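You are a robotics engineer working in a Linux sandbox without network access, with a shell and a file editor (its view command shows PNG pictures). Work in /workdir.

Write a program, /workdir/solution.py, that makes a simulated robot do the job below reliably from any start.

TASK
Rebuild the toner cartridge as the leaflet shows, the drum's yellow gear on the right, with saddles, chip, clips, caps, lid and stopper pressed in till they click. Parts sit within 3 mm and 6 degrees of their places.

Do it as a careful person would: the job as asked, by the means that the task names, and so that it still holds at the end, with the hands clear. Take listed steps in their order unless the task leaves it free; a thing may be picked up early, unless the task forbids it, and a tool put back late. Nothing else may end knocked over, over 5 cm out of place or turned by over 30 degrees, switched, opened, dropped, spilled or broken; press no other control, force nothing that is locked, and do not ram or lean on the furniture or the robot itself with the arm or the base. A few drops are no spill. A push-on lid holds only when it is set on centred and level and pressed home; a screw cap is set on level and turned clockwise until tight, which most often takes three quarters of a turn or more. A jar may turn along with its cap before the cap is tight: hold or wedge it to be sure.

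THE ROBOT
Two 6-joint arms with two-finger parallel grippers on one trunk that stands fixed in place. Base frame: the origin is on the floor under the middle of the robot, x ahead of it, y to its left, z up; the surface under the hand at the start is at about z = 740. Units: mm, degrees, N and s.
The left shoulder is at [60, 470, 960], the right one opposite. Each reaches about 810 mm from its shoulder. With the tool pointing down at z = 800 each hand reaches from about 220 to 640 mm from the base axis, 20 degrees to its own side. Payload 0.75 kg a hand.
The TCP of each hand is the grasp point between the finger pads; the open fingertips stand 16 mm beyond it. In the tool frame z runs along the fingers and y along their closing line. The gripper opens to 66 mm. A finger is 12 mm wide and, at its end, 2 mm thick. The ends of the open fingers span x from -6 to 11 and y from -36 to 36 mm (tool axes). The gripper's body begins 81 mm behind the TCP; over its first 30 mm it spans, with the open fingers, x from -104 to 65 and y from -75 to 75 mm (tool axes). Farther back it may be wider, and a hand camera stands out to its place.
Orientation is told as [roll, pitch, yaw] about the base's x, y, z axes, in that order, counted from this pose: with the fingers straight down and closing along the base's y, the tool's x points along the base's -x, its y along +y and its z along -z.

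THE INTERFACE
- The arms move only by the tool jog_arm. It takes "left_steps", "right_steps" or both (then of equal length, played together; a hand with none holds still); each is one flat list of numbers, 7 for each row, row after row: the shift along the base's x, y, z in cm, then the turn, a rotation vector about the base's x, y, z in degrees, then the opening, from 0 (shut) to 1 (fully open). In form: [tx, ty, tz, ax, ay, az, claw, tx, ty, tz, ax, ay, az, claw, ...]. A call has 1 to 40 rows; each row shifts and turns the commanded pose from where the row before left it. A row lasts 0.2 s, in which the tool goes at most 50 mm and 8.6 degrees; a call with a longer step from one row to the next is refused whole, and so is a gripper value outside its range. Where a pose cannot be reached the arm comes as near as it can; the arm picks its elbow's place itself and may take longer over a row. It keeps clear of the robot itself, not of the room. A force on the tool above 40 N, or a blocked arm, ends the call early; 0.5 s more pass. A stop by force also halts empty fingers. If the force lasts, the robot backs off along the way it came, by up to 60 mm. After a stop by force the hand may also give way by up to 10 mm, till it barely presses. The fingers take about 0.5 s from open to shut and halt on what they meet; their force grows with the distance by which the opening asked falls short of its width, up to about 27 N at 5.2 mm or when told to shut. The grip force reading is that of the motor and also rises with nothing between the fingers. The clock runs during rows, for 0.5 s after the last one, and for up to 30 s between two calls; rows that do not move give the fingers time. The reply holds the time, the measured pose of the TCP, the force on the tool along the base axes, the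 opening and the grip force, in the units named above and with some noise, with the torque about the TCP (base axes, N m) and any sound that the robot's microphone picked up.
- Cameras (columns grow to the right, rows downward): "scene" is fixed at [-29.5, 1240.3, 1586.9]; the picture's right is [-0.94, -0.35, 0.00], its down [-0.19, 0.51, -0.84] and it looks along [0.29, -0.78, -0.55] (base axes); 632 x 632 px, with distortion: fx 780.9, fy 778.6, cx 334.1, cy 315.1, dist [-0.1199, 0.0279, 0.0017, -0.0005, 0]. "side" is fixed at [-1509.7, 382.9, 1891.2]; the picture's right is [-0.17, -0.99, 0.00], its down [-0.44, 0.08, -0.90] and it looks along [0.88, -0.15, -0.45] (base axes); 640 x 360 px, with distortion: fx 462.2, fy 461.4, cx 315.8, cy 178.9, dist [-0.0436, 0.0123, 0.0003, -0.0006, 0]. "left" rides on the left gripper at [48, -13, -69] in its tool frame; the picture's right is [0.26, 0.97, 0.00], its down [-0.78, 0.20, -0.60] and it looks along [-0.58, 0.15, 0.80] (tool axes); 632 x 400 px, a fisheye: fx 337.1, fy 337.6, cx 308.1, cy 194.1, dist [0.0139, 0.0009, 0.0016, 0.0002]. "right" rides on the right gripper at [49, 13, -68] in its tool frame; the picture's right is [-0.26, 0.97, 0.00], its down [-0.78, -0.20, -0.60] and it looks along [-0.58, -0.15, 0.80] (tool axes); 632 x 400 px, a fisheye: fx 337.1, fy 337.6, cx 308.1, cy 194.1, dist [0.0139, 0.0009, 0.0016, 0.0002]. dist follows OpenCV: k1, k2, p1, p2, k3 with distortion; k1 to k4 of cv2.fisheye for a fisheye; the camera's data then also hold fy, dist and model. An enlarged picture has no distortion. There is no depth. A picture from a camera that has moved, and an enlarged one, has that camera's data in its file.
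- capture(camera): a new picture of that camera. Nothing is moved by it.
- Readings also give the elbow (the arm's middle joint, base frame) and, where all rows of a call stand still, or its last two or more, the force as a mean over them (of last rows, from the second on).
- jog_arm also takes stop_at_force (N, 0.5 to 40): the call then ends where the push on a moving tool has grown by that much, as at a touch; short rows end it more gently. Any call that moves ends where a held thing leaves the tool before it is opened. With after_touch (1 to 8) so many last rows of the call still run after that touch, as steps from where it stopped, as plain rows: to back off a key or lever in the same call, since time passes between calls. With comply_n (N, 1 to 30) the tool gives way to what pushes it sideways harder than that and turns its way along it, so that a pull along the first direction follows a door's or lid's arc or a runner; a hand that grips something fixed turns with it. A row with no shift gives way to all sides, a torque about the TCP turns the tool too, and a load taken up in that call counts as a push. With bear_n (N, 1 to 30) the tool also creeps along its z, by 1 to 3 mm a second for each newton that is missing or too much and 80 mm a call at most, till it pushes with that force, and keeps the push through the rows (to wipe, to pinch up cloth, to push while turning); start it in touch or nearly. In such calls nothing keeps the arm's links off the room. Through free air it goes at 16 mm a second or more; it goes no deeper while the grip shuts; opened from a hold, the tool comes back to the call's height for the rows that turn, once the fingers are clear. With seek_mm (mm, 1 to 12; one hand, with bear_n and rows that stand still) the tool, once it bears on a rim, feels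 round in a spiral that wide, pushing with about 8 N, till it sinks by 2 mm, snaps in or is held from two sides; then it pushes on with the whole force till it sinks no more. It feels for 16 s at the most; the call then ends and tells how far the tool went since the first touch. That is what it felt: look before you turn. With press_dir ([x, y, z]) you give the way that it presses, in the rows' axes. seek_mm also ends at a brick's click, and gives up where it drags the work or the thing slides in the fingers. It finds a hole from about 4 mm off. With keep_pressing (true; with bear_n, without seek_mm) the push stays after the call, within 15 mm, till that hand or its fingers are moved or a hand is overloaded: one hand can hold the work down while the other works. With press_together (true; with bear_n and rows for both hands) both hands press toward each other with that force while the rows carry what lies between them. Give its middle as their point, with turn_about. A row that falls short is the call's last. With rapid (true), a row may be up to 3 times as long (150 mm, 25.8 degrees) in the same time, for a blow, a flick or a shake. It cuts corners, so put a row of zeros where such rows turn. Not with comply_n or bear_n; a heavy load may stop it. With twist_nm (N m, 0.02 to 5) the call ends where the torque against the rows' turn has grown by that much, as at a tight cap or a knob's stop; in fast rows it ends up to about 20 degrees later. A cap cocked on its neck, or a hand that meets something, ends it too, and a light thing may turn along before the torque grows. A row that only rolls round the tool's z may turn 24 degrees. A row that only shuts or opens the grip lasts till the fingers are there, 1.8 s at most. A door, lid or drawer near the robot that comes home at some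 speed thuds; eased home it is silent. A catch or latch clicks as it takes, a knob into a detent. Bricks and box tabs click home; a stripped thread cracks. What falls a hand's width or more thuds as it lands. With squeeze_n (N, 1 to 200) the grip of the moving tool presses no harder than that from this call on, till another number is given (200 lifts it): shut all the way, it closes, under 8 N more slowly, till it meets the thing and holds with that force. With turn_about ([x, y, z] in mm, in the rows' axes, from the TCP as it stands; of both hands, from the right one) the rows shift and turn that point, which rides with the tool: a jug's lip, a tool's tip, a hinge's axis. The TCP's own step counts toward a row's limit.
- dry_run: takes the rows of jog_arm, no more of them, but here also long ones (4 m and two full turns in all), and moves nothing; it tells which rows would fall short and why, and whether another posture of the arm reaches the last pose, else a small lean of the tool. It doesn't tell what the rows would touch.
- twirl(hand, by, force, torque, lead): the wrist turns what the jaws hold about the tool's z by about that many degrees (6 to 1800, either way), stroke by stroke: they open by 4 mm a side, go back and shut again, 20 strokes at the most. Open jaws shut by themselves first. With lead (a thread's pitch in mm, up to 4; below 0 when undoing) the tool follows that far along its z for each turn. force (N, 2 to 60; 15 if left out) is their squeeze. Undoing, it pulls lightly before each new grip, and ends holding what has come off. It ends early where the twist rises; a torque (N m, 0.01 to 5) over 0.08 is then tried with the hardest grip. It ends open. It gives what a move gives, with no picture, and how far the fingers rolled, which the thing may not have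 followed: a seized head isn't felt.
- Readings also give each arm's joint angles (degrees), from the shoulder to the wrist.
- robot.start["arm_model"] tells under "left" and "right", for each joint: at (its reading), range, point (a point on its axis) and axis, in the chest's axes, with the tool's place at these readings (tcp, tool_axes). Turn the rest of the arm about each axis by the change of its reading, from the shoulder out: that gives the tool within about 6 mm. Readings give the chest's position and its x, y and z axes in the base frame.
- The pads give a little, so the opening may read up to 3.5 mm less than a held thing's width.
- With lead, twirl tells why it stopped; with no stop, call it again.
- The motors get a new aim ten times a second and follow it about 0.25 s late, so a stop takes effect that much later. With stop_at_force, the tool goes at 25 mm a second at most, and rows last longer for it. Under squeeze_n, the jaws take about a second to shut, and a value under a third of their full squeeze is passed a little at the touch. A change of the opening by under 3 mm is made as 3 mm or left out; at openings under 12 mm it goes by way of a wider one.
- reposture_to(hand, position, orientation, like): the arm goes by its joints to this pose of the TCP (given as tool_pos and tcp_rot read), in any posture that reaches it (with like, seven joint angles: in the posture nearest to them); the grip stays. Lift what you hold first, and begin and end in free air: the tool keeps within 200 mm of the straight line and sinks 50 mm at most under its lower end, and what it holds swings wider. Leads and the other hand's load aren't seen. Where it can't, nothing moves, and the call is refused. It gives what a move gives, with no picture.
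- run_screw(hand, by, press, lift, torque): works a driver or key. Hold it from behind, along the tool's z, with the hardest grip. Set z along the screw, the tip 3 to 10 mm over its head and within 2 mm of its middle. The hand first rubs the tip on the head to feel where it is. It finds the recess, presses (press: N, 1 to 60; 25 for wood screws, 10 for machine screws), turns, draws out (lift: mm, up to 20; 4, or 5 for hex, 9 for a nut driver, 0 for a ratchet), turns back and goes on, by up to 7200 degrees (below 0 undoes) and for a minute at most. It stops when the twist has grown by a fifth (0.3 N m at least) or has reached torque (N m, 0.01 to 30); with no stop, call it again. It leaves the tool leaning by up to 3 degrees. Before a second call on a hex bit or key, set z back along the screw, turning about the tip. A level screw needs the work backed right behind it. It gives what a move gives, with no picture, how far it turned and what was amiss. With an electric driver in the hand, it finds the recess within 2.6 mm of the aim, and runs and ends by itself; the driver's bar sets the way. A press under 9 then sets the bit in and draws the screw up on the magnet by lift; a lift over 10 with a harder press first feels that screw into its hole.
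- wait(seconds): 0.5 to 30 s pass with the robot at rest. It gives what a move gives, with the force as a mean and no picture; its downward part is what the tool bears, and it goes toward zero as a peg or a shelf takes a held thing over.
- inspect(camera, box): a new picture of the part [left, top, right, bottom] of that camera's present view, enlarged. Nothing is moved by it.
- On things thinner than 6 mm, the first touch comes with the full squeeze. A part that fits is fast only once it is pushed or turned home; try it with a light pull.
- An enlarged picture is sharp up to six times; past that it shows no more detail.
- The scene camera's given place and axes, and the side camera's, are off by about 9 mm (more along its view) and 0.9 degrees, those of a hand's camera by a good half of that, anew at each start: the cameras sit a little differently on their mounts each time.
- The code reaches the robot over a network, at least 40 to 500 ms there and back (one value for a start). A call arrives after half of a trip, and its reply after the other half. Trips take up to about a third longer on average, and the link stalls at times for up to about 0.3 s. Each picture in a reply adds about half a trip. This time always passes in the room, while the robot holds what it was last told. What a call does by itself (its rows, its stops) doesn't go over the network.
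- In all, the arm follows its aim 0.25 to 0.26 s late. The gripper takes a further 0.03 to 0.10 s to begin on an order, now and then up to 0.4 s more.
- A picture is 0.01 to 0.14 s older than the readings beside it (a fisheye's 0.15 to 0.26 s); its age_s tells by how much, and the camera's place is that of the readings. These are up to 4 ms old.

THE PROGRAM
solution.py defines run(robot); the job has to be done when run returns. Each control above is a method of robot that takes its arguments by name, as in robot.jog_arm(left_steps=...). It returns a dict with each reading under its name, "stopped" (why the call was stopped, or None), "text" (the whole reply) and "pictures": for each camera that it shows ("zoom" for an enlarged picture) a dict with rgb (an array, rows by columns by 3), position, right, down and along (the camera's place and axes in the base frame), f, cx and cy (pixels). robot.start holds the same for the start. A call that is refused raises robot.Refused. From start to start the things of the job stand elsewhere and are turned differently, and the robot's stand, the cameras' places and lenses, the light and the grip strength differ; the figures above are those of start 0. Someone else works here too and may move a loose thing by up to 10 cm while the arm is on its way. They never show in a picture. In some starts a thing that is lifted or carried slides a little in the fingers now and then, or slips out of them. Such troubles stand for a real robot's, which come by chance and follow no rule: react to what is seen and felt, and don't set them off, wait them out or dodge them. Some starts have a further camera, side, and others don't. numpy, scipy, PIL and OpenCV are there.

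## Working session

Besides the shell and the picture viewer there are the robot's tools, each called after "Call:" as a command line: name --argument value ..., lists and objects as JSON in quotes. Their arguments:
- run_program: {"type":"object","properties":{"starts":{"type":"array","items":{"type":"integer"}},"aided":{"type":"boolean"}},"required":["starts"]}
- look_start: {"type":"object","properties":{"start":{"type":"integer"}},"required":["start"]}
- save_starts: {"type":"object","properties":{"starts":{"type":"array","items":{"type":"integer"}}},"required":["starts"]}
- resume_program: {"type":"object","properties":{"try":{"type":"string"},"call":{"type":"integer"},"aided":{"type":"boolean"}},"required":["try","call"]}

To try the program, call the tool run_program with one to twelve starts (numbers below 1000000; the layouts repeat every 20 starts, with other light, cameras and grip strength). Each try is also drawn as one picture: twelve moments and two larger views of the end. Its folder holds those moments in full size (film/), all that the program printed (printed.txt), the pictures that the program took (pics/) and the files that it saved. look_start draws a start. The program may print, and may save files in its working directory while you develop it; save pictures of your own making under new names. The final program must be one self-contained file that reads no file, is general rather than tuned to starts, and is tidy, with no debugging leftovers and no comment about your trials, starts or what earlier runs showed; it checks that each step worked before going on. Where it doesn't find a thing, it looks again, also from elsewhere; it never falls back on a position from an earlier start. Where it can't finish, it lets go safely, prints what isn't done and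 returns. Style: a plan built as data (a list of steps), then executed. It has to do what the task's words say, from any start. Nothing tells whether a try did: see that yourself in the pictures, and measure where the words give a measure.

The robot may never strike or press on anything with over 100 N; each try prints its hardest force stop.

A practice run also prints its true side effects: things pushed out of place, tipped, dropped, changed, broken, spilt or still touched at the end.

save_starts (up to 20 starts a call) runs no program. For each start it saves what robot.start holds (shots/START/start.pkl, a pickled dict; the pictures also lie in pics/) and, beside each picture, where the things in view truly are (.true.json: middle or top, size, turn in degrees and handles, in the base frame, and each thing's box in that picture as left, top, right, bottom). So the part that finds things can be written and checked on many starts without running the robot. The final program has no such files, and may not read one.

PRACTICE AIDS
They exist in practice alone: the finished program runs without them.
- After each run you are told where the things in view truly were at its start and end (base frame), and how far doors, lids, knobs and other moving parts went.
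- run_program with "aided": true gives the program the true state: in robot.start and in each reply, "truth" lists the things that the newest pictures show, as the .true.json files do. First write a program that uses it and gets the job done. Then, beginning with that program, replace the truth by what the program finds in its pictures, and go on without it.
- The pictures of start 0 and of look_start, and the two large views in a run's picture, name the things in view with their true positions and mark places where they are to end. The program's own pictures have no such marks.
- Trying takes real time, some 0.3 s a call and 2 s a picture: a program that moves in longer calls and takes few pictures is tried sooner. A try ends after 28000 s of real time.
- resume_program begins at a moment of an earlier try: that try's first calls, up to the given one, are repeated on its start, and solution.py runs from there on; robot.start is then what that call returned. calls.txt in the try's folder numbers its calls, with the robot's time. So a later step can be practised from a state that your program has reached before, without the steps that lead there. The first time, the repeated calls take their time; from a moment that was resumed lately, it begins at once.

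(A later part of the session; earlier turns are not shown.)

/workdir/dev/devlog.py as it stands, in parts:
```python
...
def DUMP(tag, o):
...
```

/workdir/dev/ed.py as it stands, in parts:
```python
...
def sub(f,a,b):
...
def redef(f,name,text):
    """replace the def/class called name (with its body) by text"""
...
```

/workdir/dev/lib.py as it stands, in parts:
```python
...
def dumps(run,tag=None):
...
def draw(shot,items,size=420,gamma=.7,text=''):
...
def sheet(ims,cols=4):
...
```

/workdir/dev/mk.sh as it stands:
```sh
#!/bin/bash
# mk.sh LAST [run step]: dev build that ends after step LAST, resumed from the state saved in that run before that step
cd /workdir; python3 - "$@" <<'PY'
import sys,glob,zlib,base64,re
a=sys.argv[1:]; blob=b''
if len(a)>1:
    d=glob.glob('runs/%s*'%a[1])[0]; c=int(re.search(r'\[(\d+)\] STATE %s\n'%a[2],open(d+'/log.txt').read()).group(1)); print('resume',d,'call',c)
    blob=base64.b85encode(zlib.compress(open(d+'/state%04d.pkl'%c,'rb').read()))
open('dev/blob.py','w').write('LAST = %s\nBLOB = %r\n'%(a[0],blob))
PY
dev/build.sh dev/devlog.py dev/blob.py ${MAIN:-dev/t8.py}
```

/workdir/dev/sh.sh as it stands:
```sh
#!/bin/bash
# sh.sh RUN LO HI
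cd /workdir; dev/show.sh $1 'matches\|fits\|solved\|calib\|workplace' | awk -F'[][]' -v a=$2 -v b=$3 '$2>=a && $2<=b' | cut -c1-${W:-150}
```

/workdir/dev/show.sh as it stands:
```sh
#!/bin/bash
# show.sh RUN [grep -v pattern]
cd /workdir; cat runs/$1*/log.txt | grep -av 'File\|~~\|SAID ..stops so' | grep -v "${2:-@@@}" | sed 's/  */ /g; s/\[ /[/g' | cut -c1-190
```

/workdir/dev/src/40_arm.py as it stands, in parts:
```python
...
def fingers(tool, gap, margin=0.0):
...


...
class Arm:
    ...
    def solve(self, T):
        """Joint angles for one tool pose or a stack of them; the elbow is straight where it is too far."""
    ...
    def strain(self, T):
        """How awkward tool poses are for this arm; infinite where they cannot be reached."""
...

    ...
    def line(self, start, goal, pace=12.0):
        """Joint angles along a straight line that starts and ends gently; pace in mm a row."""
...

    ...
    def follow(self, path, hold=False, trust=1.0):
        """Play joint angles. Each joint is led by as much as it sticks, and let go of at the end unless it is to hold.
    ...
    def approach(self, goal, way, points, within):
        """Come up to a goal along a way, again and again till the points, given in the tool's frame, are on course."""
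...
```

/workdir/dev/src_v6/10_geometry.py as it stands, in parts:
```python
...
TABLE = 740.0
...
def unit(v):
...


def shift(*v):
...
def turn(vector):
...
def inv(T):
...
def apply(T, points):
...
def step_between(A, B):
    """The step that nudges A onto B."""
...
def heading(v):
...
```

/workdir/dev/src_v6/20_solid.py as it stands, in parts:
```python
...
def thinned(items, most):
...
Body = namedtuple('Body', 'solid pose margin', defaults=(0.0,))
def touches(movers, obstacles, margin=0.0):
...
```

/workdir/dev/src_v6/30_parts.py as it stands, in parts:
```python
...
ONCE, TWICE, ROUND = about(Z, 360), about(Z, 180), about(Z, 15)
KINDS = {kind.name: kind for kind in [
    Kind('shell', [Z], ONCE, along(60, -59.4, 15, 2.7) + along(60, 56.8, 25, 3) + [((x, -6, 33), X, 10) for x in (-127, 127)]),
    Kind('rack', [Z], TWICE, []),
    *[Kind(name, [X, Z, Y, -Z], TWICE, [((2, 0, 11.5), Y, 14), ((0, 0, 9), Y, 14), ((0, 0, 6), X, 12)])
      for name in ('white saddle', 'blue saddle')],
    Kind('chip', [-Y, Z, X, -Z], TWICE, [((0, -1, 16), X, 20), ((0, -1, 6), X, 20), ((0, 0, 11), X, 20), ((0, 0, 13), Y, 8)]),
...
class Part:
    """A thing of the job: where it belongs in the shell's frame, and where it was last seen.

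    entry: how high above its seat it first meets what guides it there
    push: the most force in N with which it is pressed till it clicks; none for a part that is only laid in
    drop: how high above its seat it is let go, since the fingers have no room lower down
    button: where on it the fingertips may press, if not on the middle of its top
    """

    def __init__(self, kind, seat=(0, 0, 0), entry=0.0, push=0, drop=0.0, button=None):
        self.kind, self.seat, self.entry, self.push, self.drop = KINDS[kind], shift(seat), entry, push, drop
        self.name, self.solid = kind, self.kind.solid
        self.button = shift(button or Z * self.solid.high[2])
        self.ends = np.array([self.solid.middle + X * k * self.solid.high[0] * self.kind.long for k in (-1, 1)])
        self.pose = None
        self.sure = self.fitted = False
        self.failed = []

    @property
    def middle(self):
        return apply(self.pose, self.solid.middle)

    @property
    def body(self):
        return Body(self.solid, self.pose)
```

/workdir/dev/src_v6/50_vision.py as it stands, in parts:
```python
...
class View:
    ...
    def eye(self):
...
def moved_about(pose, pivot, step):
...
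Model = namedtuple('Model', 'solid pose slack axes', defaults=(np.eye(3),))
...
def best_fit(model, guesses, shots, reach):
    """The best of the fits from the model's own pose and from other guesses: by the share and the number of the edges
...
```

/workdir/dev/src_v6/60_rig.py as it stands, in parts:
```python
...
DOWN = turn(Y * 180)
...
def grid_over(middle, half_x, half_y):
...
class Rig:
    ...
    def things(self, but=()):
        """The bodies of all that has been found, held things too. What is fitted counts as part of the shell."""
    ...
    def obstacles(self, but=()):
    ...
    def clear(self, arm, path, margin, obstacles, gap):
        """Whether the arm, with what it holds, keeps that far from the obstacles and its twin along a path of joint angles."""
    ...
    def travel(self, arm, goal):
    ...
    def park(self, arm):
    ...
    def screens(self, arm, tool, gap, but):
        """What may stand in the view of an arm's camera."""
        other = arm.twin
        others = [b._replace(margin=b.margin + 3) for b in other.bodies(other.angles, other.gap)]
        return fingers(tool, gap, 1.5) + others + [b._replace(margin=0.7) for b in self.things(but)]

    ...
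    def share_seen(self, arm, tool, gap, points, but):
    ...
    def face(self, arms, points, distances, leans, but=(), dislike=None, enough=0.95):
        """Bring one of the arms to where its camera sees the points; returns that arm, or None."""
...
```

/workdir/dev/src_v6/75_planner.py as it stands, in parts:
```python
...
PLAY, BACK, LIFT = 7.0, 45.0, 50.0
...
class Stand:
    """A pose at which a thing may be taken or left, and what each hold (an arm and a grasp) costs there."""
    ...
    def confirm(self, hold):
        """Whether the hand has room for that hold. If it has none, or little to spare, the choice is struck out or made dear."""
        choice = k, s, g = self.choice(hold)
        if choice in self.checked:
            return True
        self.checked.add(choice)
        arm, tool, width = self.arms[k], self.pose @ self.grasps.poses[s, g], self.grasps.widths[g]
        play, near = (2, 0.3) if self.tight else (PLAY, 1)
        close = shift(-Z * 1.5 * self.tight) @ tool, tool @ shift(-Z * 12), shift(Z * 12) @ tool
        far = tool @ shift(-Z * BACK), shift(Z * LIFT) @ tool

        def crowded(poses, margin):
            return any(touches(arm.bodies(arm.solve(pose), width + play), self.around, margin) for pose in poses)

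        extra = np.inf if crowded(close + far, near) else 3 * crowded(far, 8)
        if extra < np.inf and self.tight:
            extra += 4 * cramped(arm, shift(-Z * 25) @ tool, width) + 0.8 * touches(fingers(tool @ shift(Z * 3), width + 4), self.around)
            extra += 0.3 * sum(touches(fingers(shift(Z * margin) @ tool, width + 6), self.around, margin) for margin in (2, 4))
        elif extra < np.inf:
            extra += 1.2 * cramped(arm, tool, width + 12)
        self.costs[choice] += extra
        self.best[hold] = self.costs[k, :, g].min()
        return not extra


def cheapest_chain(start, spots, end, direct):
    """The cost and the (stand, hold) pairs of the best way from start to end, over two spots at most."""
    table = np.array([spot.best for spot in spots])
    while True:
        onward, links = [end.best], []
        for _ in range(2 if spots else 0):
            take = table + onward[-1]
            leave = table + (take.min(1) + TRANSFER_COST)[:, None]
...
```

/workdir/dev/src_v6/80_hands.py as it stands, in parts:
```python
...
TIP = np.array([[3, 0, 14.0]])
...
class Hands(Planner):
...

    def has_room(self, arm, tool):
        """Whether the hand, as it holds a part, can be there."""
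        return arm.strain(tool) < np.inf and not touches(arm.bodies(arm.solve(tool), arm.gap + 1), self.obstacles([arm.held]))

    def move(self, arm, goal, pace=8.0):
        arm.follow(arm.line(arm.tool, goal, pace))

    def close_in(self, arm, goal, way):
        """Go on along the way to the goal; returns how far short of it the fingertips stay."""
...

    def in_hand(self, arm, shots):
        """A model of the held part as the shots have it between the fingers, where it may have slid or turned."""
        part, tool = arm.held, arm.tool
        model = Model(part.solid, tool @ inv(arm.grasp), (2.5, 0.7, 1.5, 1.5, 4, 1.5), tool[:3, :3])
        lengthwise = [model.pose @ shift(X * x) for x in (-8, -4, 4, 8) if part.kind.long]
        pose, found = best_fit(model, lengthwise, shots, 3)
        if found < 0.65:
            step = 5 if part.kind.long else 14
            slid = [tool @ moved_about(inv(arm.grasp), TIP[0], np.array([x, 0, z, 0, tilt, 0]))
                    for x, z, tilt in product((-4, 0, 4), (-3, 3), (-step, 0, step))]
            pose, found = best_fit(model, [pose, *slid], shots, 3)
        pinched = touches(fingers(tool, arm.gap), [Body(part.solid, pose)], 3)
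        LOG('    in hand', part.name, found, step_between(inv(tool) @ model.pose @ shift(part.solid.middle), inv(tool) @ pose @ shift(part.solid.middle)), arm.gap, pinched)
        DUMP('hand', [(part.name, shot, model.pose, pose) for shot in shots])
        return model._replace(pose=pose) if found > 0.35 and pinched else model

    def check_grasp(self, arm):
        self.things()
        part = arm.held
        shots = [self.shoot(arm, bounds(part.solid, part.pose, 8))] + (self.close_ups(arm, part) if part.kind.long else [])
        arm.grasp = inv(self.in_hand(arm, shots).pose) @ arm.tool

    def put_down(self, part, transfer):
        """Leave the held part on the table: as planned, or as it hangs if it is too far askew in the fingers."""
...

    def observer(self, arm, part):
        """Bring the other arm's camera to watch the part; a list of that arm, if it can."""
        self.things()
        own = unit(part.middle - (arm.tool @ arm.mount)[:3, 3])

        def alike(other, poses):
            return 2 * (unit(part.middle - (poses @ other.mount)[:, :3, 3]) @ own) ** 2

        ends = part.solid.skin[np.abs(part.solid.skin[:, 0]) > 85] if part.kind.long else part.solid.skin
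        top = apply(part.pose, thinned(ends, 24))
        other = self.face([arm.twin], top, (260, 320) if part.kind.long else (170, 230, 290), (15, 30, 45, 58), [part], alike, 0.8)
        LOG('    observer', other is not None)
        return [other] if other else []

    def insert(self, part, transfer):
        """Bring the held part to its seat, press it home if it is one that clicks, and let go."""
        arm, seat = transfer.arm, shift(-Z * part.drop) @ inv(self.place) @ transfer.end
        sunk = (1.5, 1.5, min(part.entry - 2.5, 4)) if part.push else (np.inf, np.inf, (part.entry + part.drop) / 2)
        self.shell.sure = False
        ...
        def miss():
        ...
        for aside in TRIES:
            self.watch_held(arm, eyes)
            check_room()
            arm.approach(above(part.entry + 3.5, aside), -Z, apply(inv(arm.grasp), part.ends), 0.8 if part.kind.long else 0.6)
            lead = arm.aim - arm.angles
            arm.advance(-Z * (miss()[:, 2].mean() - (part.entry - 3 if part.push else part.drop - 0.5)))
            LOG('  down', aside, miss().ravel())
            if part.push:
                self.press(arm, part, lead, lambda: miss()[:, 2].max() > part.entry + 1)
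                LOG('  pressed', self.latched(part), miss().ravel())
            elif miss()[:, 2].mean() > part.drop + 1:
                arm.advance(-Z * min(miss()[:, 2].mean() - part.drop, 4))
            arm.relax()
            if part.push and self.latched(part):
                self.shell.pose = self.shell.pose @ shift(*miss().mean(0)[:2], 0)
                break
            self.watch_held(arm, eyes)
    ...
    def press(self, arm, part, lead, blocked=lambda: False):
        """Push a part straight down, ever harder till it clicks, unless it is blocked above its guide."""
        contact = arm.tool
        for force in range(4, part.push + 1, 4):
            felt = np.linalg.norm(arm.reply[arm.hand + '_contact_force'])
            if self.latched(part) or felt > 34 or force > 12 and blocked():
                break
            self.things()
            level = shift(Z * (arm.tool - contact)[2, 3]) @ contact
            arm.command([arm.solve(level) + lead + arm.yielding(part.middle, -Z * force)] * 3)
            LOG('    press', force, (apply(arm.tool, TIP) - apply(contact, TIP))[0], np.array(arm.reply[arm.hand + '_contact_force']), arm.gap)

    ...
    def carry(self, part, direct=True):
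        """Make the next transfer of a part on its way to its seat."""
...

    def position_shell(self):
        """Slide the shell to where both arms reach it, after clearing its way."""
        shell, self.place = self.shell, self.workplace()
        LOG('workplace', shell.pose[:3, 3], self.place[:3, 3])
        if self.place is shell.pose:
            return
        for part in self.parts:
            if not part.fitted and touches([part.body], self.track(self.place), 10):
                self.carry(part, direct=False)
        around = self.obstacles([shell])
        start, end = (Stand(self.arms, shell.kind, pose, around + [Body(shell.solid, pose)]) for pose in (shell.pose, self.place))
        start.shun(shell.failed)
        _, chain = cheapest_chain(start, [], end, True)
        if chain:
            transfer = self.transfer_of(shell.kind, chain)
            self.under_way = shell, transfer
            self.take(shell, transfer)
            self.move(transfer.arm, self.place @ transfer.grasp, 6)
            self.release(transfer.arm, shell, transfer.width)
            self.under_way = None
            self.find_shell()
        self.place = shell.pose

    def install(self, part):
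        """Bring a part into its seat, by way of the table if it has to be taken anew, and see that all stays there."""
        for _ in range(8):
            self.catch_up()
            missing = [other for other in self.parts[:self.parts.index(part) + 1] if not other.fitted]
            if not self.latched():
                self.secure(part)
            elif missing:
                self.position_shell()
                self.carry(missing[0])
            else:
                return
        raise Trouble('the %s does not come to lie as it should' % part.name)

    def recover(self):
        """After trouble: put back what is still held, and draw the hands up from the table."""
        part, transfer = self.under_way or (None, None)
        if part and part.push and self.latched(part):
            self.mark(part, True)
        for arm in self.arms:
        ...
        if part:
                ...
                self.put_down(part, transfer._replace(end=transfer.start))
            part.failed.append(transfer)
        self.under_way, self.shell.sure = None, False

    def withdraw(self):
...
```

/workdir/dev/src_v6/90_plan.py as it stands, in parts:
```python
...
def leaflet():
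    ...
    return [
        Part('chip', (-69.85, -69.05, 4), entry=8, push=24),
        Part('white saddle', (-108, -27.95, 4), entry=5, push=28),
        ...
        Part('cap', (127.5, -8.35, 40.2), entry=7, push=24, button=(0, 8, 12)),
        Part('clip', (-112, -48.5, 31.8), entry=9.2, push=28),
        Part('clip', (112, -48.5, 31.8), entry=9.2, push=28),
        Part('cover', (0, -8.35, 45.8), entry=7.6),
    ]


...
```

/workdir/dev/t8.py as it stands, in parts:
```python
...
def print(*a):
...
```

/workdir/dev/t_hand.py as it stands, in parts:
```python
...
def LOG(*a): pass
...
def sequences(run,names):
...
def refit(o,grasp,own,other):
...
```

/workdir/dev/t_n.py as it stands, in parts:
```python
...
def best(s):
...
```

```bash
cd /workdir; export OMP_NUM_THREADS=1 OPENBLAS_NUM_THREADS=1; python3 - <<'E'
exec(open('/workdir/dev/ed.py').read())
sub('60','''        others = [b._replace(margin=b.margin + 3) for b in other.bodies(other.angles, other.gap)]
        return fingers(tool, gap, 1.5) + others +''','''        others = [b._replace(margin=b.margin * 1.5 + 1) for b in other.bodies(other.angles, other.gap)]
        return fingers(tool, gap, 0.25 if arm.held else 1.5) + others +''')
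sub('30',"entry: how high","entry: how high")
sub('90',"Part('chip', (-69.85, -69.05, 4), entry=8,","Part('chip', (-69.85, -69.05, 4), entry=9,")
sub('90',"(-112, -48.5, 31.8), entry=9.2","(-112, -48.5, 31.8), entry=9")
sub('90',"Part('clip', (112, -48.5, 31.8), entry=9.2","Part('clip', (112, -48.5, 31.8), entry=9")
sub('80',"lambda: miss()[:, 2].max() > part.entry + 1)","lambda: miss()[:, 2].max() > 0.75 * part.entry)")
sub('80',"force > 12 and blocked()","force > 8 and blocked()")
redef('80','has_room','''
    def has_room(self, arm, tool):
        """Whether the hand, as it holds a part, can be there at a pinch."""
        bodies = [b._replace(margin=b.margin / 2 - 0.5) for b in arm.bodies(arm.solve(tool), arm.gap + 1)]
        return arm.strain(tool) < np.inf and not touches(bodies, self.obstacles([arm.held]))
''')
redef('80','in_hand','''
    def in_hand(self, arm, shots):
        """A model of the held part as the shots have it between the fingers, where it may have slid or turned."""
        def slid(pose, xs, zs, tilts):
            return [tool @ moved_about(inv(tool) @ pose, TIP[0], np.array([x, 0, z, 0, tilt, 0])) for x, z, tilt in product(xs, zs, tilts)]

        part, tool = arm.held, arm.tool
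        model = Model(part.solid, tool @ inv(arm.grasp), (2.5, 0.7, 1.5, 1.5, 4, 1.5), tool[:3, :3])
        if part.kind.long:
            pose, found = best_fit(model, slid(model.pose, [0], [0], (-2.5, 2.5)), shots, 3)
            if found < 0.7:
                pose, _ = best_fit(model, [pose, *slid(model.pose, [0], (-3, 0, 3), np.arange(-10, 11, 2.5))], shots, 3)
            pose, found = best_fit(model, [pose @ shift(X * x) for x in (-8, -4, 0, 4, 8)], shots, 3)
        else:
            pose, found = best_fit(model, [], shots, 3)
            if found < 0.7:
                pose, found = best_fit(model, [pose, *slid(model.pose, (-4, 0, 4), (-5, 0, 3), range(-60, 61, 15))], shots, 3)
        pinched = touches(fingers(tool, arm.gap), [Body(part.solid, pose)], 3)
        LOG('    in hand', part.name, found, step_between(inv(tool) @ model.pose @ shift(part.solid.middle), inv(tool) @ pose @ shift(part.solid.middle)), arm.gap, pinched)
        DUMP('hand', [(part.name, shot, model.pose, pose) for shot in shots])
        return model._replace(pose=pose) if found > 0.35 and pinched else model
''')
redef('80','observer','''
    def observer(self, arm, part):
        """Bring the other arm's camera to watch the part from another side, both ends of a long one; a list of that arm, if it can."""
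        self.things()
        across = np.eye(3) - part.kind.long * np.outer(part.pose[:3, 0], part.pose[:3, 0])
        own = unit((part.middle - (arm.tool @ arm.mount)[:3, 3]) @ across)

        def alike(other, poses):
            return 2 * (unit((part.middle - (poses @ other.mount)[:, :3, 3]) @ across) @ own) ** 2

        if part.kind.long:
            ends = np.concatenate([grid_over(end, 18, 18) for end in apply(part.pose, part.ends)])
            other = self.face([arm.twin], ends, (260, 320), (15, 30, 45), [part, self.shell], alike, 1)
        else:
            other = self.face([arm.twin], apply(part.pose, thinned(part.solid.skin, 24)), (170, 230, 290), (15, 30, 45, 58), [part], alike, 0.8)
        LOG('    observer', other is not None, other and self.share_seen(other, other.tool, 66, ends, [part, self.shell]) if part.kind.long else '', alike(other, other.tool[None]) if other else '')
        return [other] if other else []
''')
sub('80',"            part.failed.append(transfer)\n","            part.failed.append(transfer)\n            part.sure &= not transfer.arm.held\n")
E
grep -n "def recover" -A 22 dev/src/80_hands.py
R="044_start66 044_start67 044_start68 044_start69 044_start70 044_start71 044_start72 044_start78 044_start83 044_start85"; N=developer_roller,drum,auger,wiper,lid,cover,charge_roller; (python3 dev/t_hand.py log $N $R > /tmp/a.txt &  python3 dev/t_hand.py 0.25,1 $N $R > /tmp/b.txt; wait); cat /tmp/a.txt /tmp/b.txt
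```

```text
338:    def recover(self):
339-        """After trouble: put back what is still held, and draw the hands up from the table."""
340-        part, transfer = self.under_way or (None, None)
341-        if part and part.push and self.latched(part):
342-            self.mark(part, True)
343-        for arm in self.arms:
344-            arm.grip(arm.opening)
345-            if arm.held and (arm.gap < 0.5 or part is self.shell or part.fitted):
346-                self.release(arm, part, transfer.width)
347-                part.pose = part.pose if part.fitted else shift(*part.middle[:2], 0) @ spun(part.kind.rests[0], Z, heading(part.pose[:, 0]))
348-            if apply(arm.tool, TIP)[0, 2] < TABLE + 110:
349-                self.move(arm, shift(Z * LIFT) @ arm.tool if arm.held else arm.tool @ shift(-Z * BACK), 6)
350-        if part:
351-            if transfer.arm.held:
352-                self.put_down(part, transfer._replace(end=transfer.start))
353-            part.failed.append(transfer)
354-            part.sure &= not transfer.arm.held
355-        self.under_way, self.shell.sure = None, False
356-
357-    def withdraw(self):
358-        for arm in self.arms:
359-            self.park(arm)
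('auger', False) 7 xy med/90/max [2.03 4.59 4.96] x [1.7 4.3] z [3.13 7.12 9.86] tilt [1.2 1.8] [('04483', 600), ('04485', 520), ('04472', 590)]
('auger', True) 11 xy med/90/max [1.81 3.23 6.55] x [1.8 3.2] z [ 2.    8.2  11.73] tilt [0.9 1.7] [('04483', 607), ('04468', 617), ('04467', 565)]
('charge roller', False) 10 xy med/90/max [0.34 0.5  0.86] x [0.1 0.2] z [0.52 1.32 2.12] tilt [0.2 0.6] [('04469', 440), ('04470', 480), ('04485', 385)]
('charge roller', True) 11 xy med/90/max [0.55 1.26 2.4 ] x [0.5 1.2] z [1.17 1.9  2.62] tilt [0.4 0.6] [('04468', 494), ('04485', 392), ('04483', 481)]
('cover', False) 4 xy med/90/max [0.21 0.34 0.38] x [0.1 0.2] z [0.5  0.67 0.67] tilt [0.1 0.2] [('04471', 942), ('04468', 1086), ('04467', 940)]
('cover', True) 12 xy med/90/max [0.73 1.55 1.62] x [0.7 1.2] z [0.46 1.81 1.94] tilt [0.2 0.3] [('04472', 961), ('04466', 998), ('04470', 1142)]
('developer roller', False) 8 xy med/90/max [1.15 2.54 3.91] x [0.7 2.1] z [2.71 4.81 4.87] tilt [0.9 1.6] [('04485', 429), ('04468', 530), ('04466', 539)]
('developer roller', True) 12 xy med/90/max [2.05 4.92 6.36] x [1.8 4.9] z [2.27 5.7  6.99] tilt [0.5 2.1] [('04478', 521), ('04466', 546), ('04485', 436)]
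('drum', False) 3 xy med/90/max [0.83 1.54 1.71] x [0.2 1.2] z [3.35 3.63 3.7 ] tilt [0.8 0.9] [('04470', 557), ('04483', 554), ('04472', 548)]
('drum', True) 15 xy med/90/max [1.15 3.59 7.1 ] x [1.  3.5] z [2.23 4.19 4.61] tilt [0.7 1.1] [('04472', 555), ('04468', 570), ('04468', 577)]
('lid', False) 11 xy med/90/max [0.47 4.47 4.65] x [0.3 4.2] z [0.97 6.32 8.61] tilt [0.6 3.1] [('04467', 597), ('04471', 653), ('04483', 643)]
('lid', True) 9 xy med/90/max [1.43 6.28 8.33] x [1.4 6.2] z [1.99 4.38 5.89] tilt [2.8 4.2] [('04469', 626), ('04467', 604), ('04471', 660)]
('wiper', False) 9 xy med/90/max [0.67 1.64 3.42] x [0.  0.8] z [ 1.41  4.81 11.95] tilt [0.8 2.3] [('04467', 639), ('04466', 714), ('04471', 695)]
('wiper', True) 9 xy med/90/max [1.36 2.47 4.68] x [0.7 2.3] z [2.42 5.07 6.48] tilt [1.2 1.6] [('04466', 721), ('04472', 680), ('04470', 702)]
29.711771249771118
('auger', False) 7 xy med/90/max [1.09 2.47 2.67] x [0.9 2.3] z [2.42 5.48 7.18] tilt [0.6 1.1] [('04468', 610), ('04483', 600), ('04466', 634)]
('auger', True) 11 xy med/90/max [2.24 5.66 6.54] x [2.2 5.7] z [1.84 6.69 8.79] tilt [1.3 2. ] [('04472', 597), ('04485', 527), ('04468', 617)]
('charge roller', False) 10 xy med/90/max [0.54 1.77 3.57] x [0.3 1.8] z [0.7  1.97 3.11] tilt [0.2 0.5] [('04466', 495), ('04478', 470), ('04485', 385)]
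('charge roller', True) 11 xy med/90/max [0.63 3.5  4.68] x [0.5 3.5] z [1.09 2.53 2.79] tilt [0.5 1.3] [('04466', 502), ('04468', 494), ('04478', 477)]
('cover', False) 4 xy med/90/max [0.28 0.38 0.4 ] x [0.2 0.3] z [0.52 0.78 0.81] tilt [0.1 0.2] [('04468', 1086), ('04471', 942), ('04467', 940)]
('cover', True) 12 xy med/90/max [0.76 1.53 3.02] x [0.7 1.4] z [0.46 1.91 2.12] tilt [0.2 0.5] [('04470', 1142), ('04472', 961), ('04466', 998)]
('developer roller', False) 8 xy med/90/max [0.92 2.82 4.98] x [0.7 2.7] z [2.41 2.75 3.01] tilt [0.5 0.9] [('04485', 429), ('04468', 530), ('04472', 507)]
('developer roller', True) 12 xy med/90/max [1.6  3.85 5.8 ] x [1.4 3.8] z [2.69 3.89 4.54] tilt [1.1 1.6] [('04468', 537), ('04469', 487), ('04466', 546)]
('drum', False) 3 xy med/90/max [0.83 2.23 2.58] x [0.4 2.1] z [3.15 3.46 3.54] tilt [0.8 0.8] [('04470', 557), ('04483', 554), ('04472', 548)]
('drum', True) 15 xy med/90/max [0.99 2.09 4.58] x [1. 2.] z [2.7  4.93 6.45] tilt [1.  1.7] [('04466', 587), ('04472', 555), ('04468', 570)]
('lid', False) 11 xy med/90/max [0.4  0.71 0.79] x [0.1 0.6] z [0.59 1.19 2.95] tilt [0.4 2.2] [('04469', 619), ('04467', 597), ('04466', 677)]
('lid', True) 9 xy med/90/max [1.08 1.62 1.85] x [0.6 1.2] z [1.73 2.31 2.93] tilt [1.9 4.2] [('04468', 660), ('04466', 684), ('04467', 604)]
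('wiper', False) 9 xy med/90/max [0.46 2.04 4.66] x [0.  1.1] z [1.56 2.34 4.63] tilt [0.7 1.1] [('04467', 639), ('04466', 714), ('04468', 693)]
('wiper', True) 9 xy med/90/max [1.34 2.93 3.58] x [0.7 2.9] z [2.01 6.77 9.34] tilt [1.6 2.6] [('04467', 646), ('04483', 695), ('04472', 680)]
277.6986804008484
```

```bash
cd /workdir; export OMP_NUM_THREADS=1 OPENBLAS_NUM_THREADS=1; sed -i '/part.sure &= not transfer.arm.held/d' dev/src/80_hands.py; python3 - <<'E'
exec(open('/workdir/dev/ed.py').read())
sub('80',"""                self.put_down(part, transfer._replace(end=transfer.start))
""","""                self.put_down(part, transfer._replace(end=transfer.start))
                part.sure = False
""")
E
cat > dev/t_hv.py <<'E'
exec(open('/workdir/dev/t_hand.py').read().split("if __name__")[0])
ims=[]
for spec in sys.argv[1:]:
    run,call=spec.split(':'); call=int(call)
    seq=next((s for s in sequences(run,list(KINDS)) if any(c==call for c,_ in s)),None) or [(c,o) for t,c,o in dumps(run,'hand') if c==call]
    g=None
    for c,o in seq:
        g,tool,part=refit(o,g,.25,1)
        if c==call: break
    new=tool@inv(g); print(spec,part.name,step_between(o[0][3],new),len(o))
    for n,shot,a,b in (o[:1]+o[1:][-2:]+o[:1]*2)[:3]: ims.append(draw(shot,[(part.solid,b),(part.solid,new)],280,text=spec[3:]))
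sheet(ims,6)
E
python3 dev/t_hv.py 044_start66:502 044_start68:494 044_start68:537 044_start78:521 044_start78:533 044_start72:597 044_start85:527 044_start67:646 044_start66:587 044_start66:546
```

```text
044_start66:502 charge roller [-0.03 -0.03  0.01  0.02  0.02  0.05] 4
044_start68:494 charge roller [ 0.09  0.59  0.09 -0.17  0.12  0.14] 3
044_start68:537 developer roller [ 1.03  4.13 -1.59 -1.95 -0.04 -1.03] 4
044_start78:521 developer roller [ 0.46 -6.    1.53  1.14 -0.32 -0.09] 3
044_start78:533 developer roller [-0.27 -5.99  0.07 -6.86 -0.72  3.06] 3
044_start72:597 auger [-0.05 -0.02  0.04 -0.01  1.27 -0.01] 4
044_start85:527 auger [-0.   -0.   -0.03 -0.03  0.63 -0.03] 4
044_start67:646 wiper [ 0.33 -4.09 -0.32 -0.39 -1.77 -0.5 ] 4
044_start66:587 drum [ 0.06 -2.28 -0.08  0.19  0.28  0.13] 2
044_start66:546 developer roller [-0.03  0.06 -0.06  0.03 -0.03 -0.02] 4
```

View /workdir/dev/m.png

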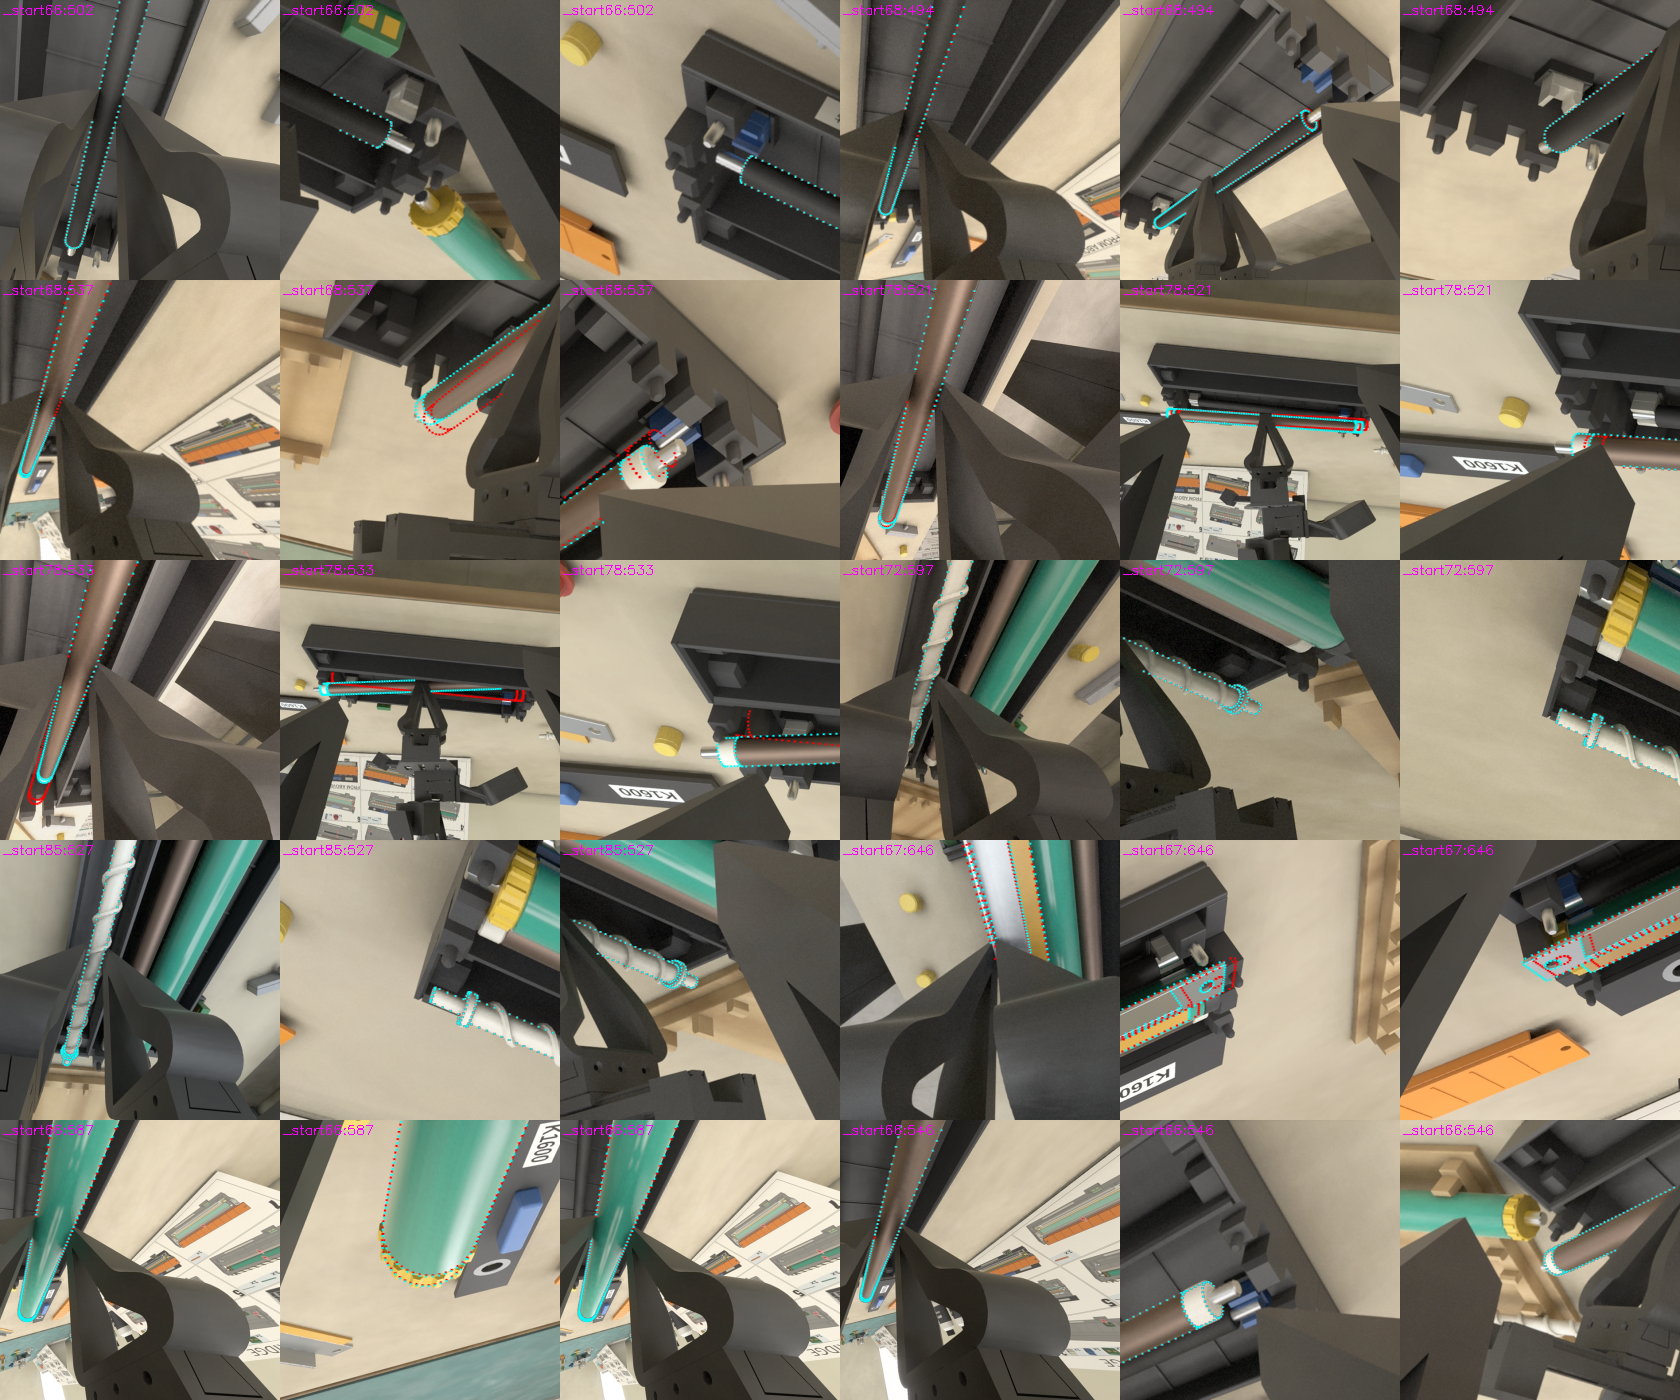

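```bash
cd /workdir; export OMP_NUM_THREADS=1 OPENBLAS_NUM_THREADS=1; sed 's/,280,text/,700,text/; s/(o\[:1\]+o\[1:\]\[-2:\]+o\[:1\]\*2)\[:3\]/o[-2:]/; s/sheet(ims,6)/sheet(ims,2)/' dev/t_hv.py > dev/t_hv2.py; python3 dev/t_hv2.py 044_start67:646; W=140 dev/sh.sh 044_start67 640 675 | grep -v 'shell \['
```

```text
044_start67:646 wiper [ 0.33 -4.09 -0.32 -0.39 -1.77 -0.5 ] 4
[642] observer True
[646] in hand wiper 0.59 [-1.98 0.36 3.63 -0.5 -0.93 -0.38] 1.2 True
[646] joint 0.68 0.58 [-0.24 0.51 -0.13 -0. -0.09 0.19]
[649] approach 3 0.79
[650] down (0, 0) [-3.01 1.68 13.1 -3.04 2.06 9.35]
[656] in hand wiper 0.71 [-4.89 0.04 -1.66 -1.43 1.92 -0.16] 1.2 True
[656] joint 0.7 0.73 [-0.03 0.04 -0.24 -0. -0.07 -0.05]
[656] rests [0.6 3.26 11.69 0.33 0.44 0.63]
[661] in hand wiper 0.71 [0.05 0.06 -0.26 0.12 -0.02 -0.46] 1.2 True
[661] joint 0.67 0.71 [0.77 -0.59 0.43 0.04 -0.06 0.22]
[665] approach 4 0.65
[666] down (0, 0) [0.04 0.35 0.13 0.04 0.61 1.06]
[671] in hand wiper 0.73 [-0.36 -0.35 -0.4 -0.02 0.41 -0.26] 1.2 True
[671] joint 0.71 0.73 [-0.82 -0.84 0.23 0. -0.02 -0.11]
[671] rests [-0.2 0.08 1.19 -0.2 1.41 0.35]
```

View /workdir/dev/m.png

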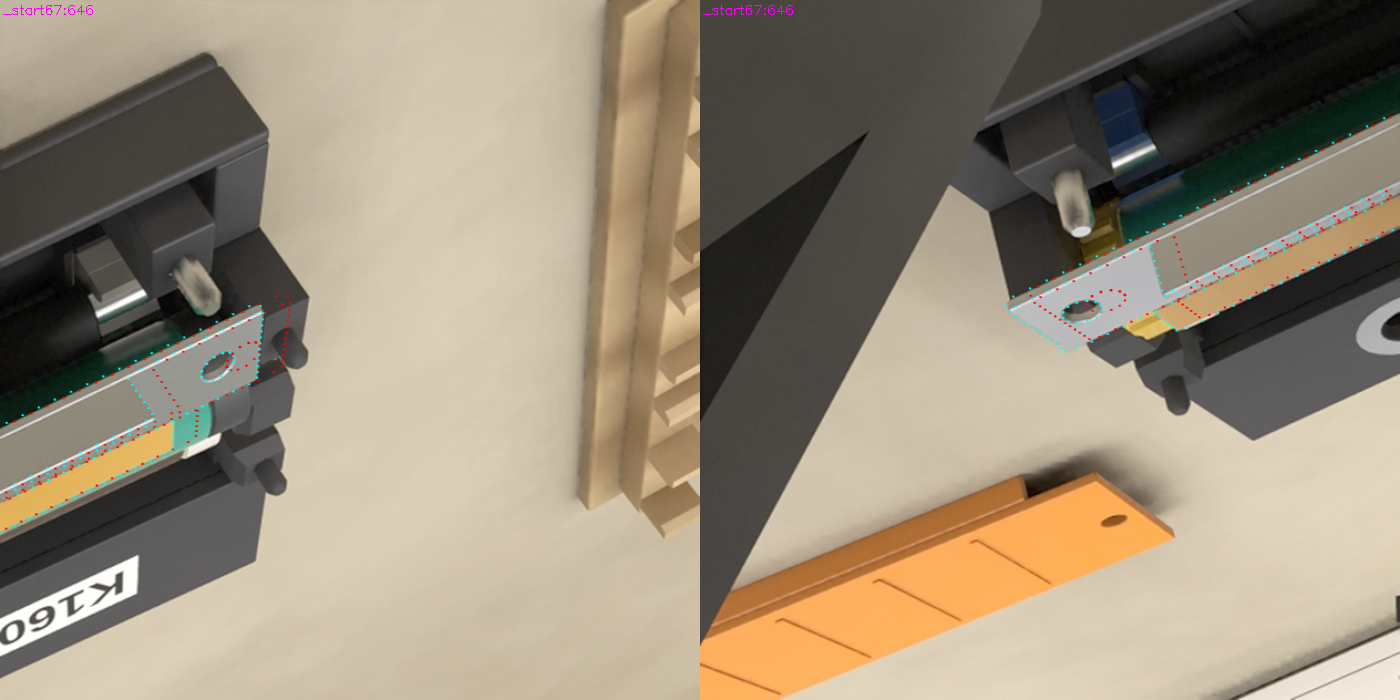

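```bash
cd /workdir; export OMP_NUM_THREADS=1 OPENBLAS_NUM_THREADS=1; python3 - <<'E'
exec(open('/workdir/dev/ed.py').read())
sub('80','''    def position_shell(self):
''','''    def rake(self, part):
        """Draw a long flat part that is hard to get at toward the robot with the shut fingertips; whether that was done."""
        around = self.obstacles([part])
        if not part.kind.long or part.kind.rolls or Stand(self.arms, part.kind, part.pose, around).easiest() < 4:
            return False
        way = -np.sign(part.pose[0, 1]) * part.pose[:3, 1]
        behind = (part.middle - way * (part.solid.high[1] + 20))[:2]
        for length, lean, yaw, arm in product((70, 40), (20, 30, 40), TWICE, self.arms):
            hold = turn(np.cross(Z, way) * lean) @ turn(Z * heading(way)) @ yaw @ DOWN @ shift(-3, 0, -16)
            start = shift(*behind, TABLE + 2 + lean / 12) @ hold
            stroke = np.array([shift(way * far + Z * high) @ start for far, high in ((0, LIFT), (0, 0), (length + 12, 0), (length, LIFT))])
            drawn = shift(way * length) @ part.pose
            if (arm.strain(stroke).max() < np.inf and self.clear(arm, list(arm.solve(stroke)), 1, around, 0)
                    and not touches([Body(part.solid, drawn)], self.things([part]) + self.background, 10)):
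                LOG('rake', part.name, length, lean, arm.hand)
                self.park(arm.twin)
                arm.opening, part.sure = 0, False
                self.travel(arm, stroke[0])
                arm.approach(shift(Z * 12) @ start, -Z, TIP, 3)
                self.close_in(arm, start, -Z)
                arm.follow(arm.line(start, stroke[2], 4), trust=0)
                LOG('  raked', step_between(stroke[2], arm.tool))
                self.move(arm, stroke[3])
                part.pose = drawn
                return True
        return False

    def position_shell(self):
''')
sub('80','''                self.position_shell()
                self.carry(missing[0])
''','''                self.position_shell()
                if not self.rake(missing[0]):
                    self.carry(missing[0])
''')
sub('75','''        return not extra

''','''        return not extra

    def easiest(self):
        """The cost of the best hold."""
        while self.best.min() < np.inf:
            if self.confirm(self.best.argmin()):
                break
        return self.best.min()

''')
E
dev/mk.sh 17 044_start83 16; python3 dev/smoke.py x | tail -3
```

```text
resume runs/044_start83 call 944
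2059 solution.py
```

```bash
cd /workdir; ls; ls dev dev/src; wc -l dev/src/*
```

```text
dev
pics
runs
shots
solution.py
start0
dev:
a1.py
a2.py
a3.py
ba.pkl
ba.py
base.py
big.py
blob.py
build.sh
cal.py
devlog.py
ed.py
ffing.py
ffing0.py
ffing2.py
fhand.py
fing.pkl
fkin.py
fkin2.py
fkin3.py
fkin4.py
flong.py
frack.py
froll.py
fshell.py
fsmall.py
geo.py
kin.py
kin_012_start16.pkl
kin_012_start3.pkl
kin_012_start5.pkl
lib.py
m.png
m1.png
mem.txt
mk.sh
mont.py
mount.pkl
paints.pkl
paints.py
paints2.py
photo.py
pic.py
plansim.py
plot.py
presses.py
ps1.txt
ps2.txt
psall.sh
r0.txt
r1.txt
rank.py
sh.sh
sheet.py
shell.pkl
show.sh
small.pkl
smoke.py
src
src_v1
src_v2
src_v3
src_v4
src_v5
src_v6
t1.py
t10.py
t11.py
t2.py
t3.py
t4.py
t5.py
t6.py
t7.py
t8.py
t9.py
t_a.py
t_ask.py
t_b.py
t_c.py
t_h.py
t_hand.py
t_hv.py
t_hv2.py
t_i.py
t_j.py
t_k.py
t_l.py
t_m.py
t_n.py
t_o.py
t_p.py
tr.sh
true16.py
v1.py
vd.py
wire.py
zm.py

dev/src:
10_geometry.py
20_solid.py
30_parts.py
40_arm.py
50_vision.py
60_rig.py
70_senses.py
75_planner.py
80_hands.py
90_plan.py
    60 dev/src/10_geometry.py
   142 dev/src/20_solid.py
   155 dev/src/30_parts.py
   204 dev/src/40_arm.py
   324 dev/src/50_vision.py
   152 dev/src/60_rig.py
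   298 dev/src/70_senses.py
   185 dev/src/75_planner.py
   387 dev/src/80_hands.py
    59 dev/src/90_plan.py
  1966 total
```

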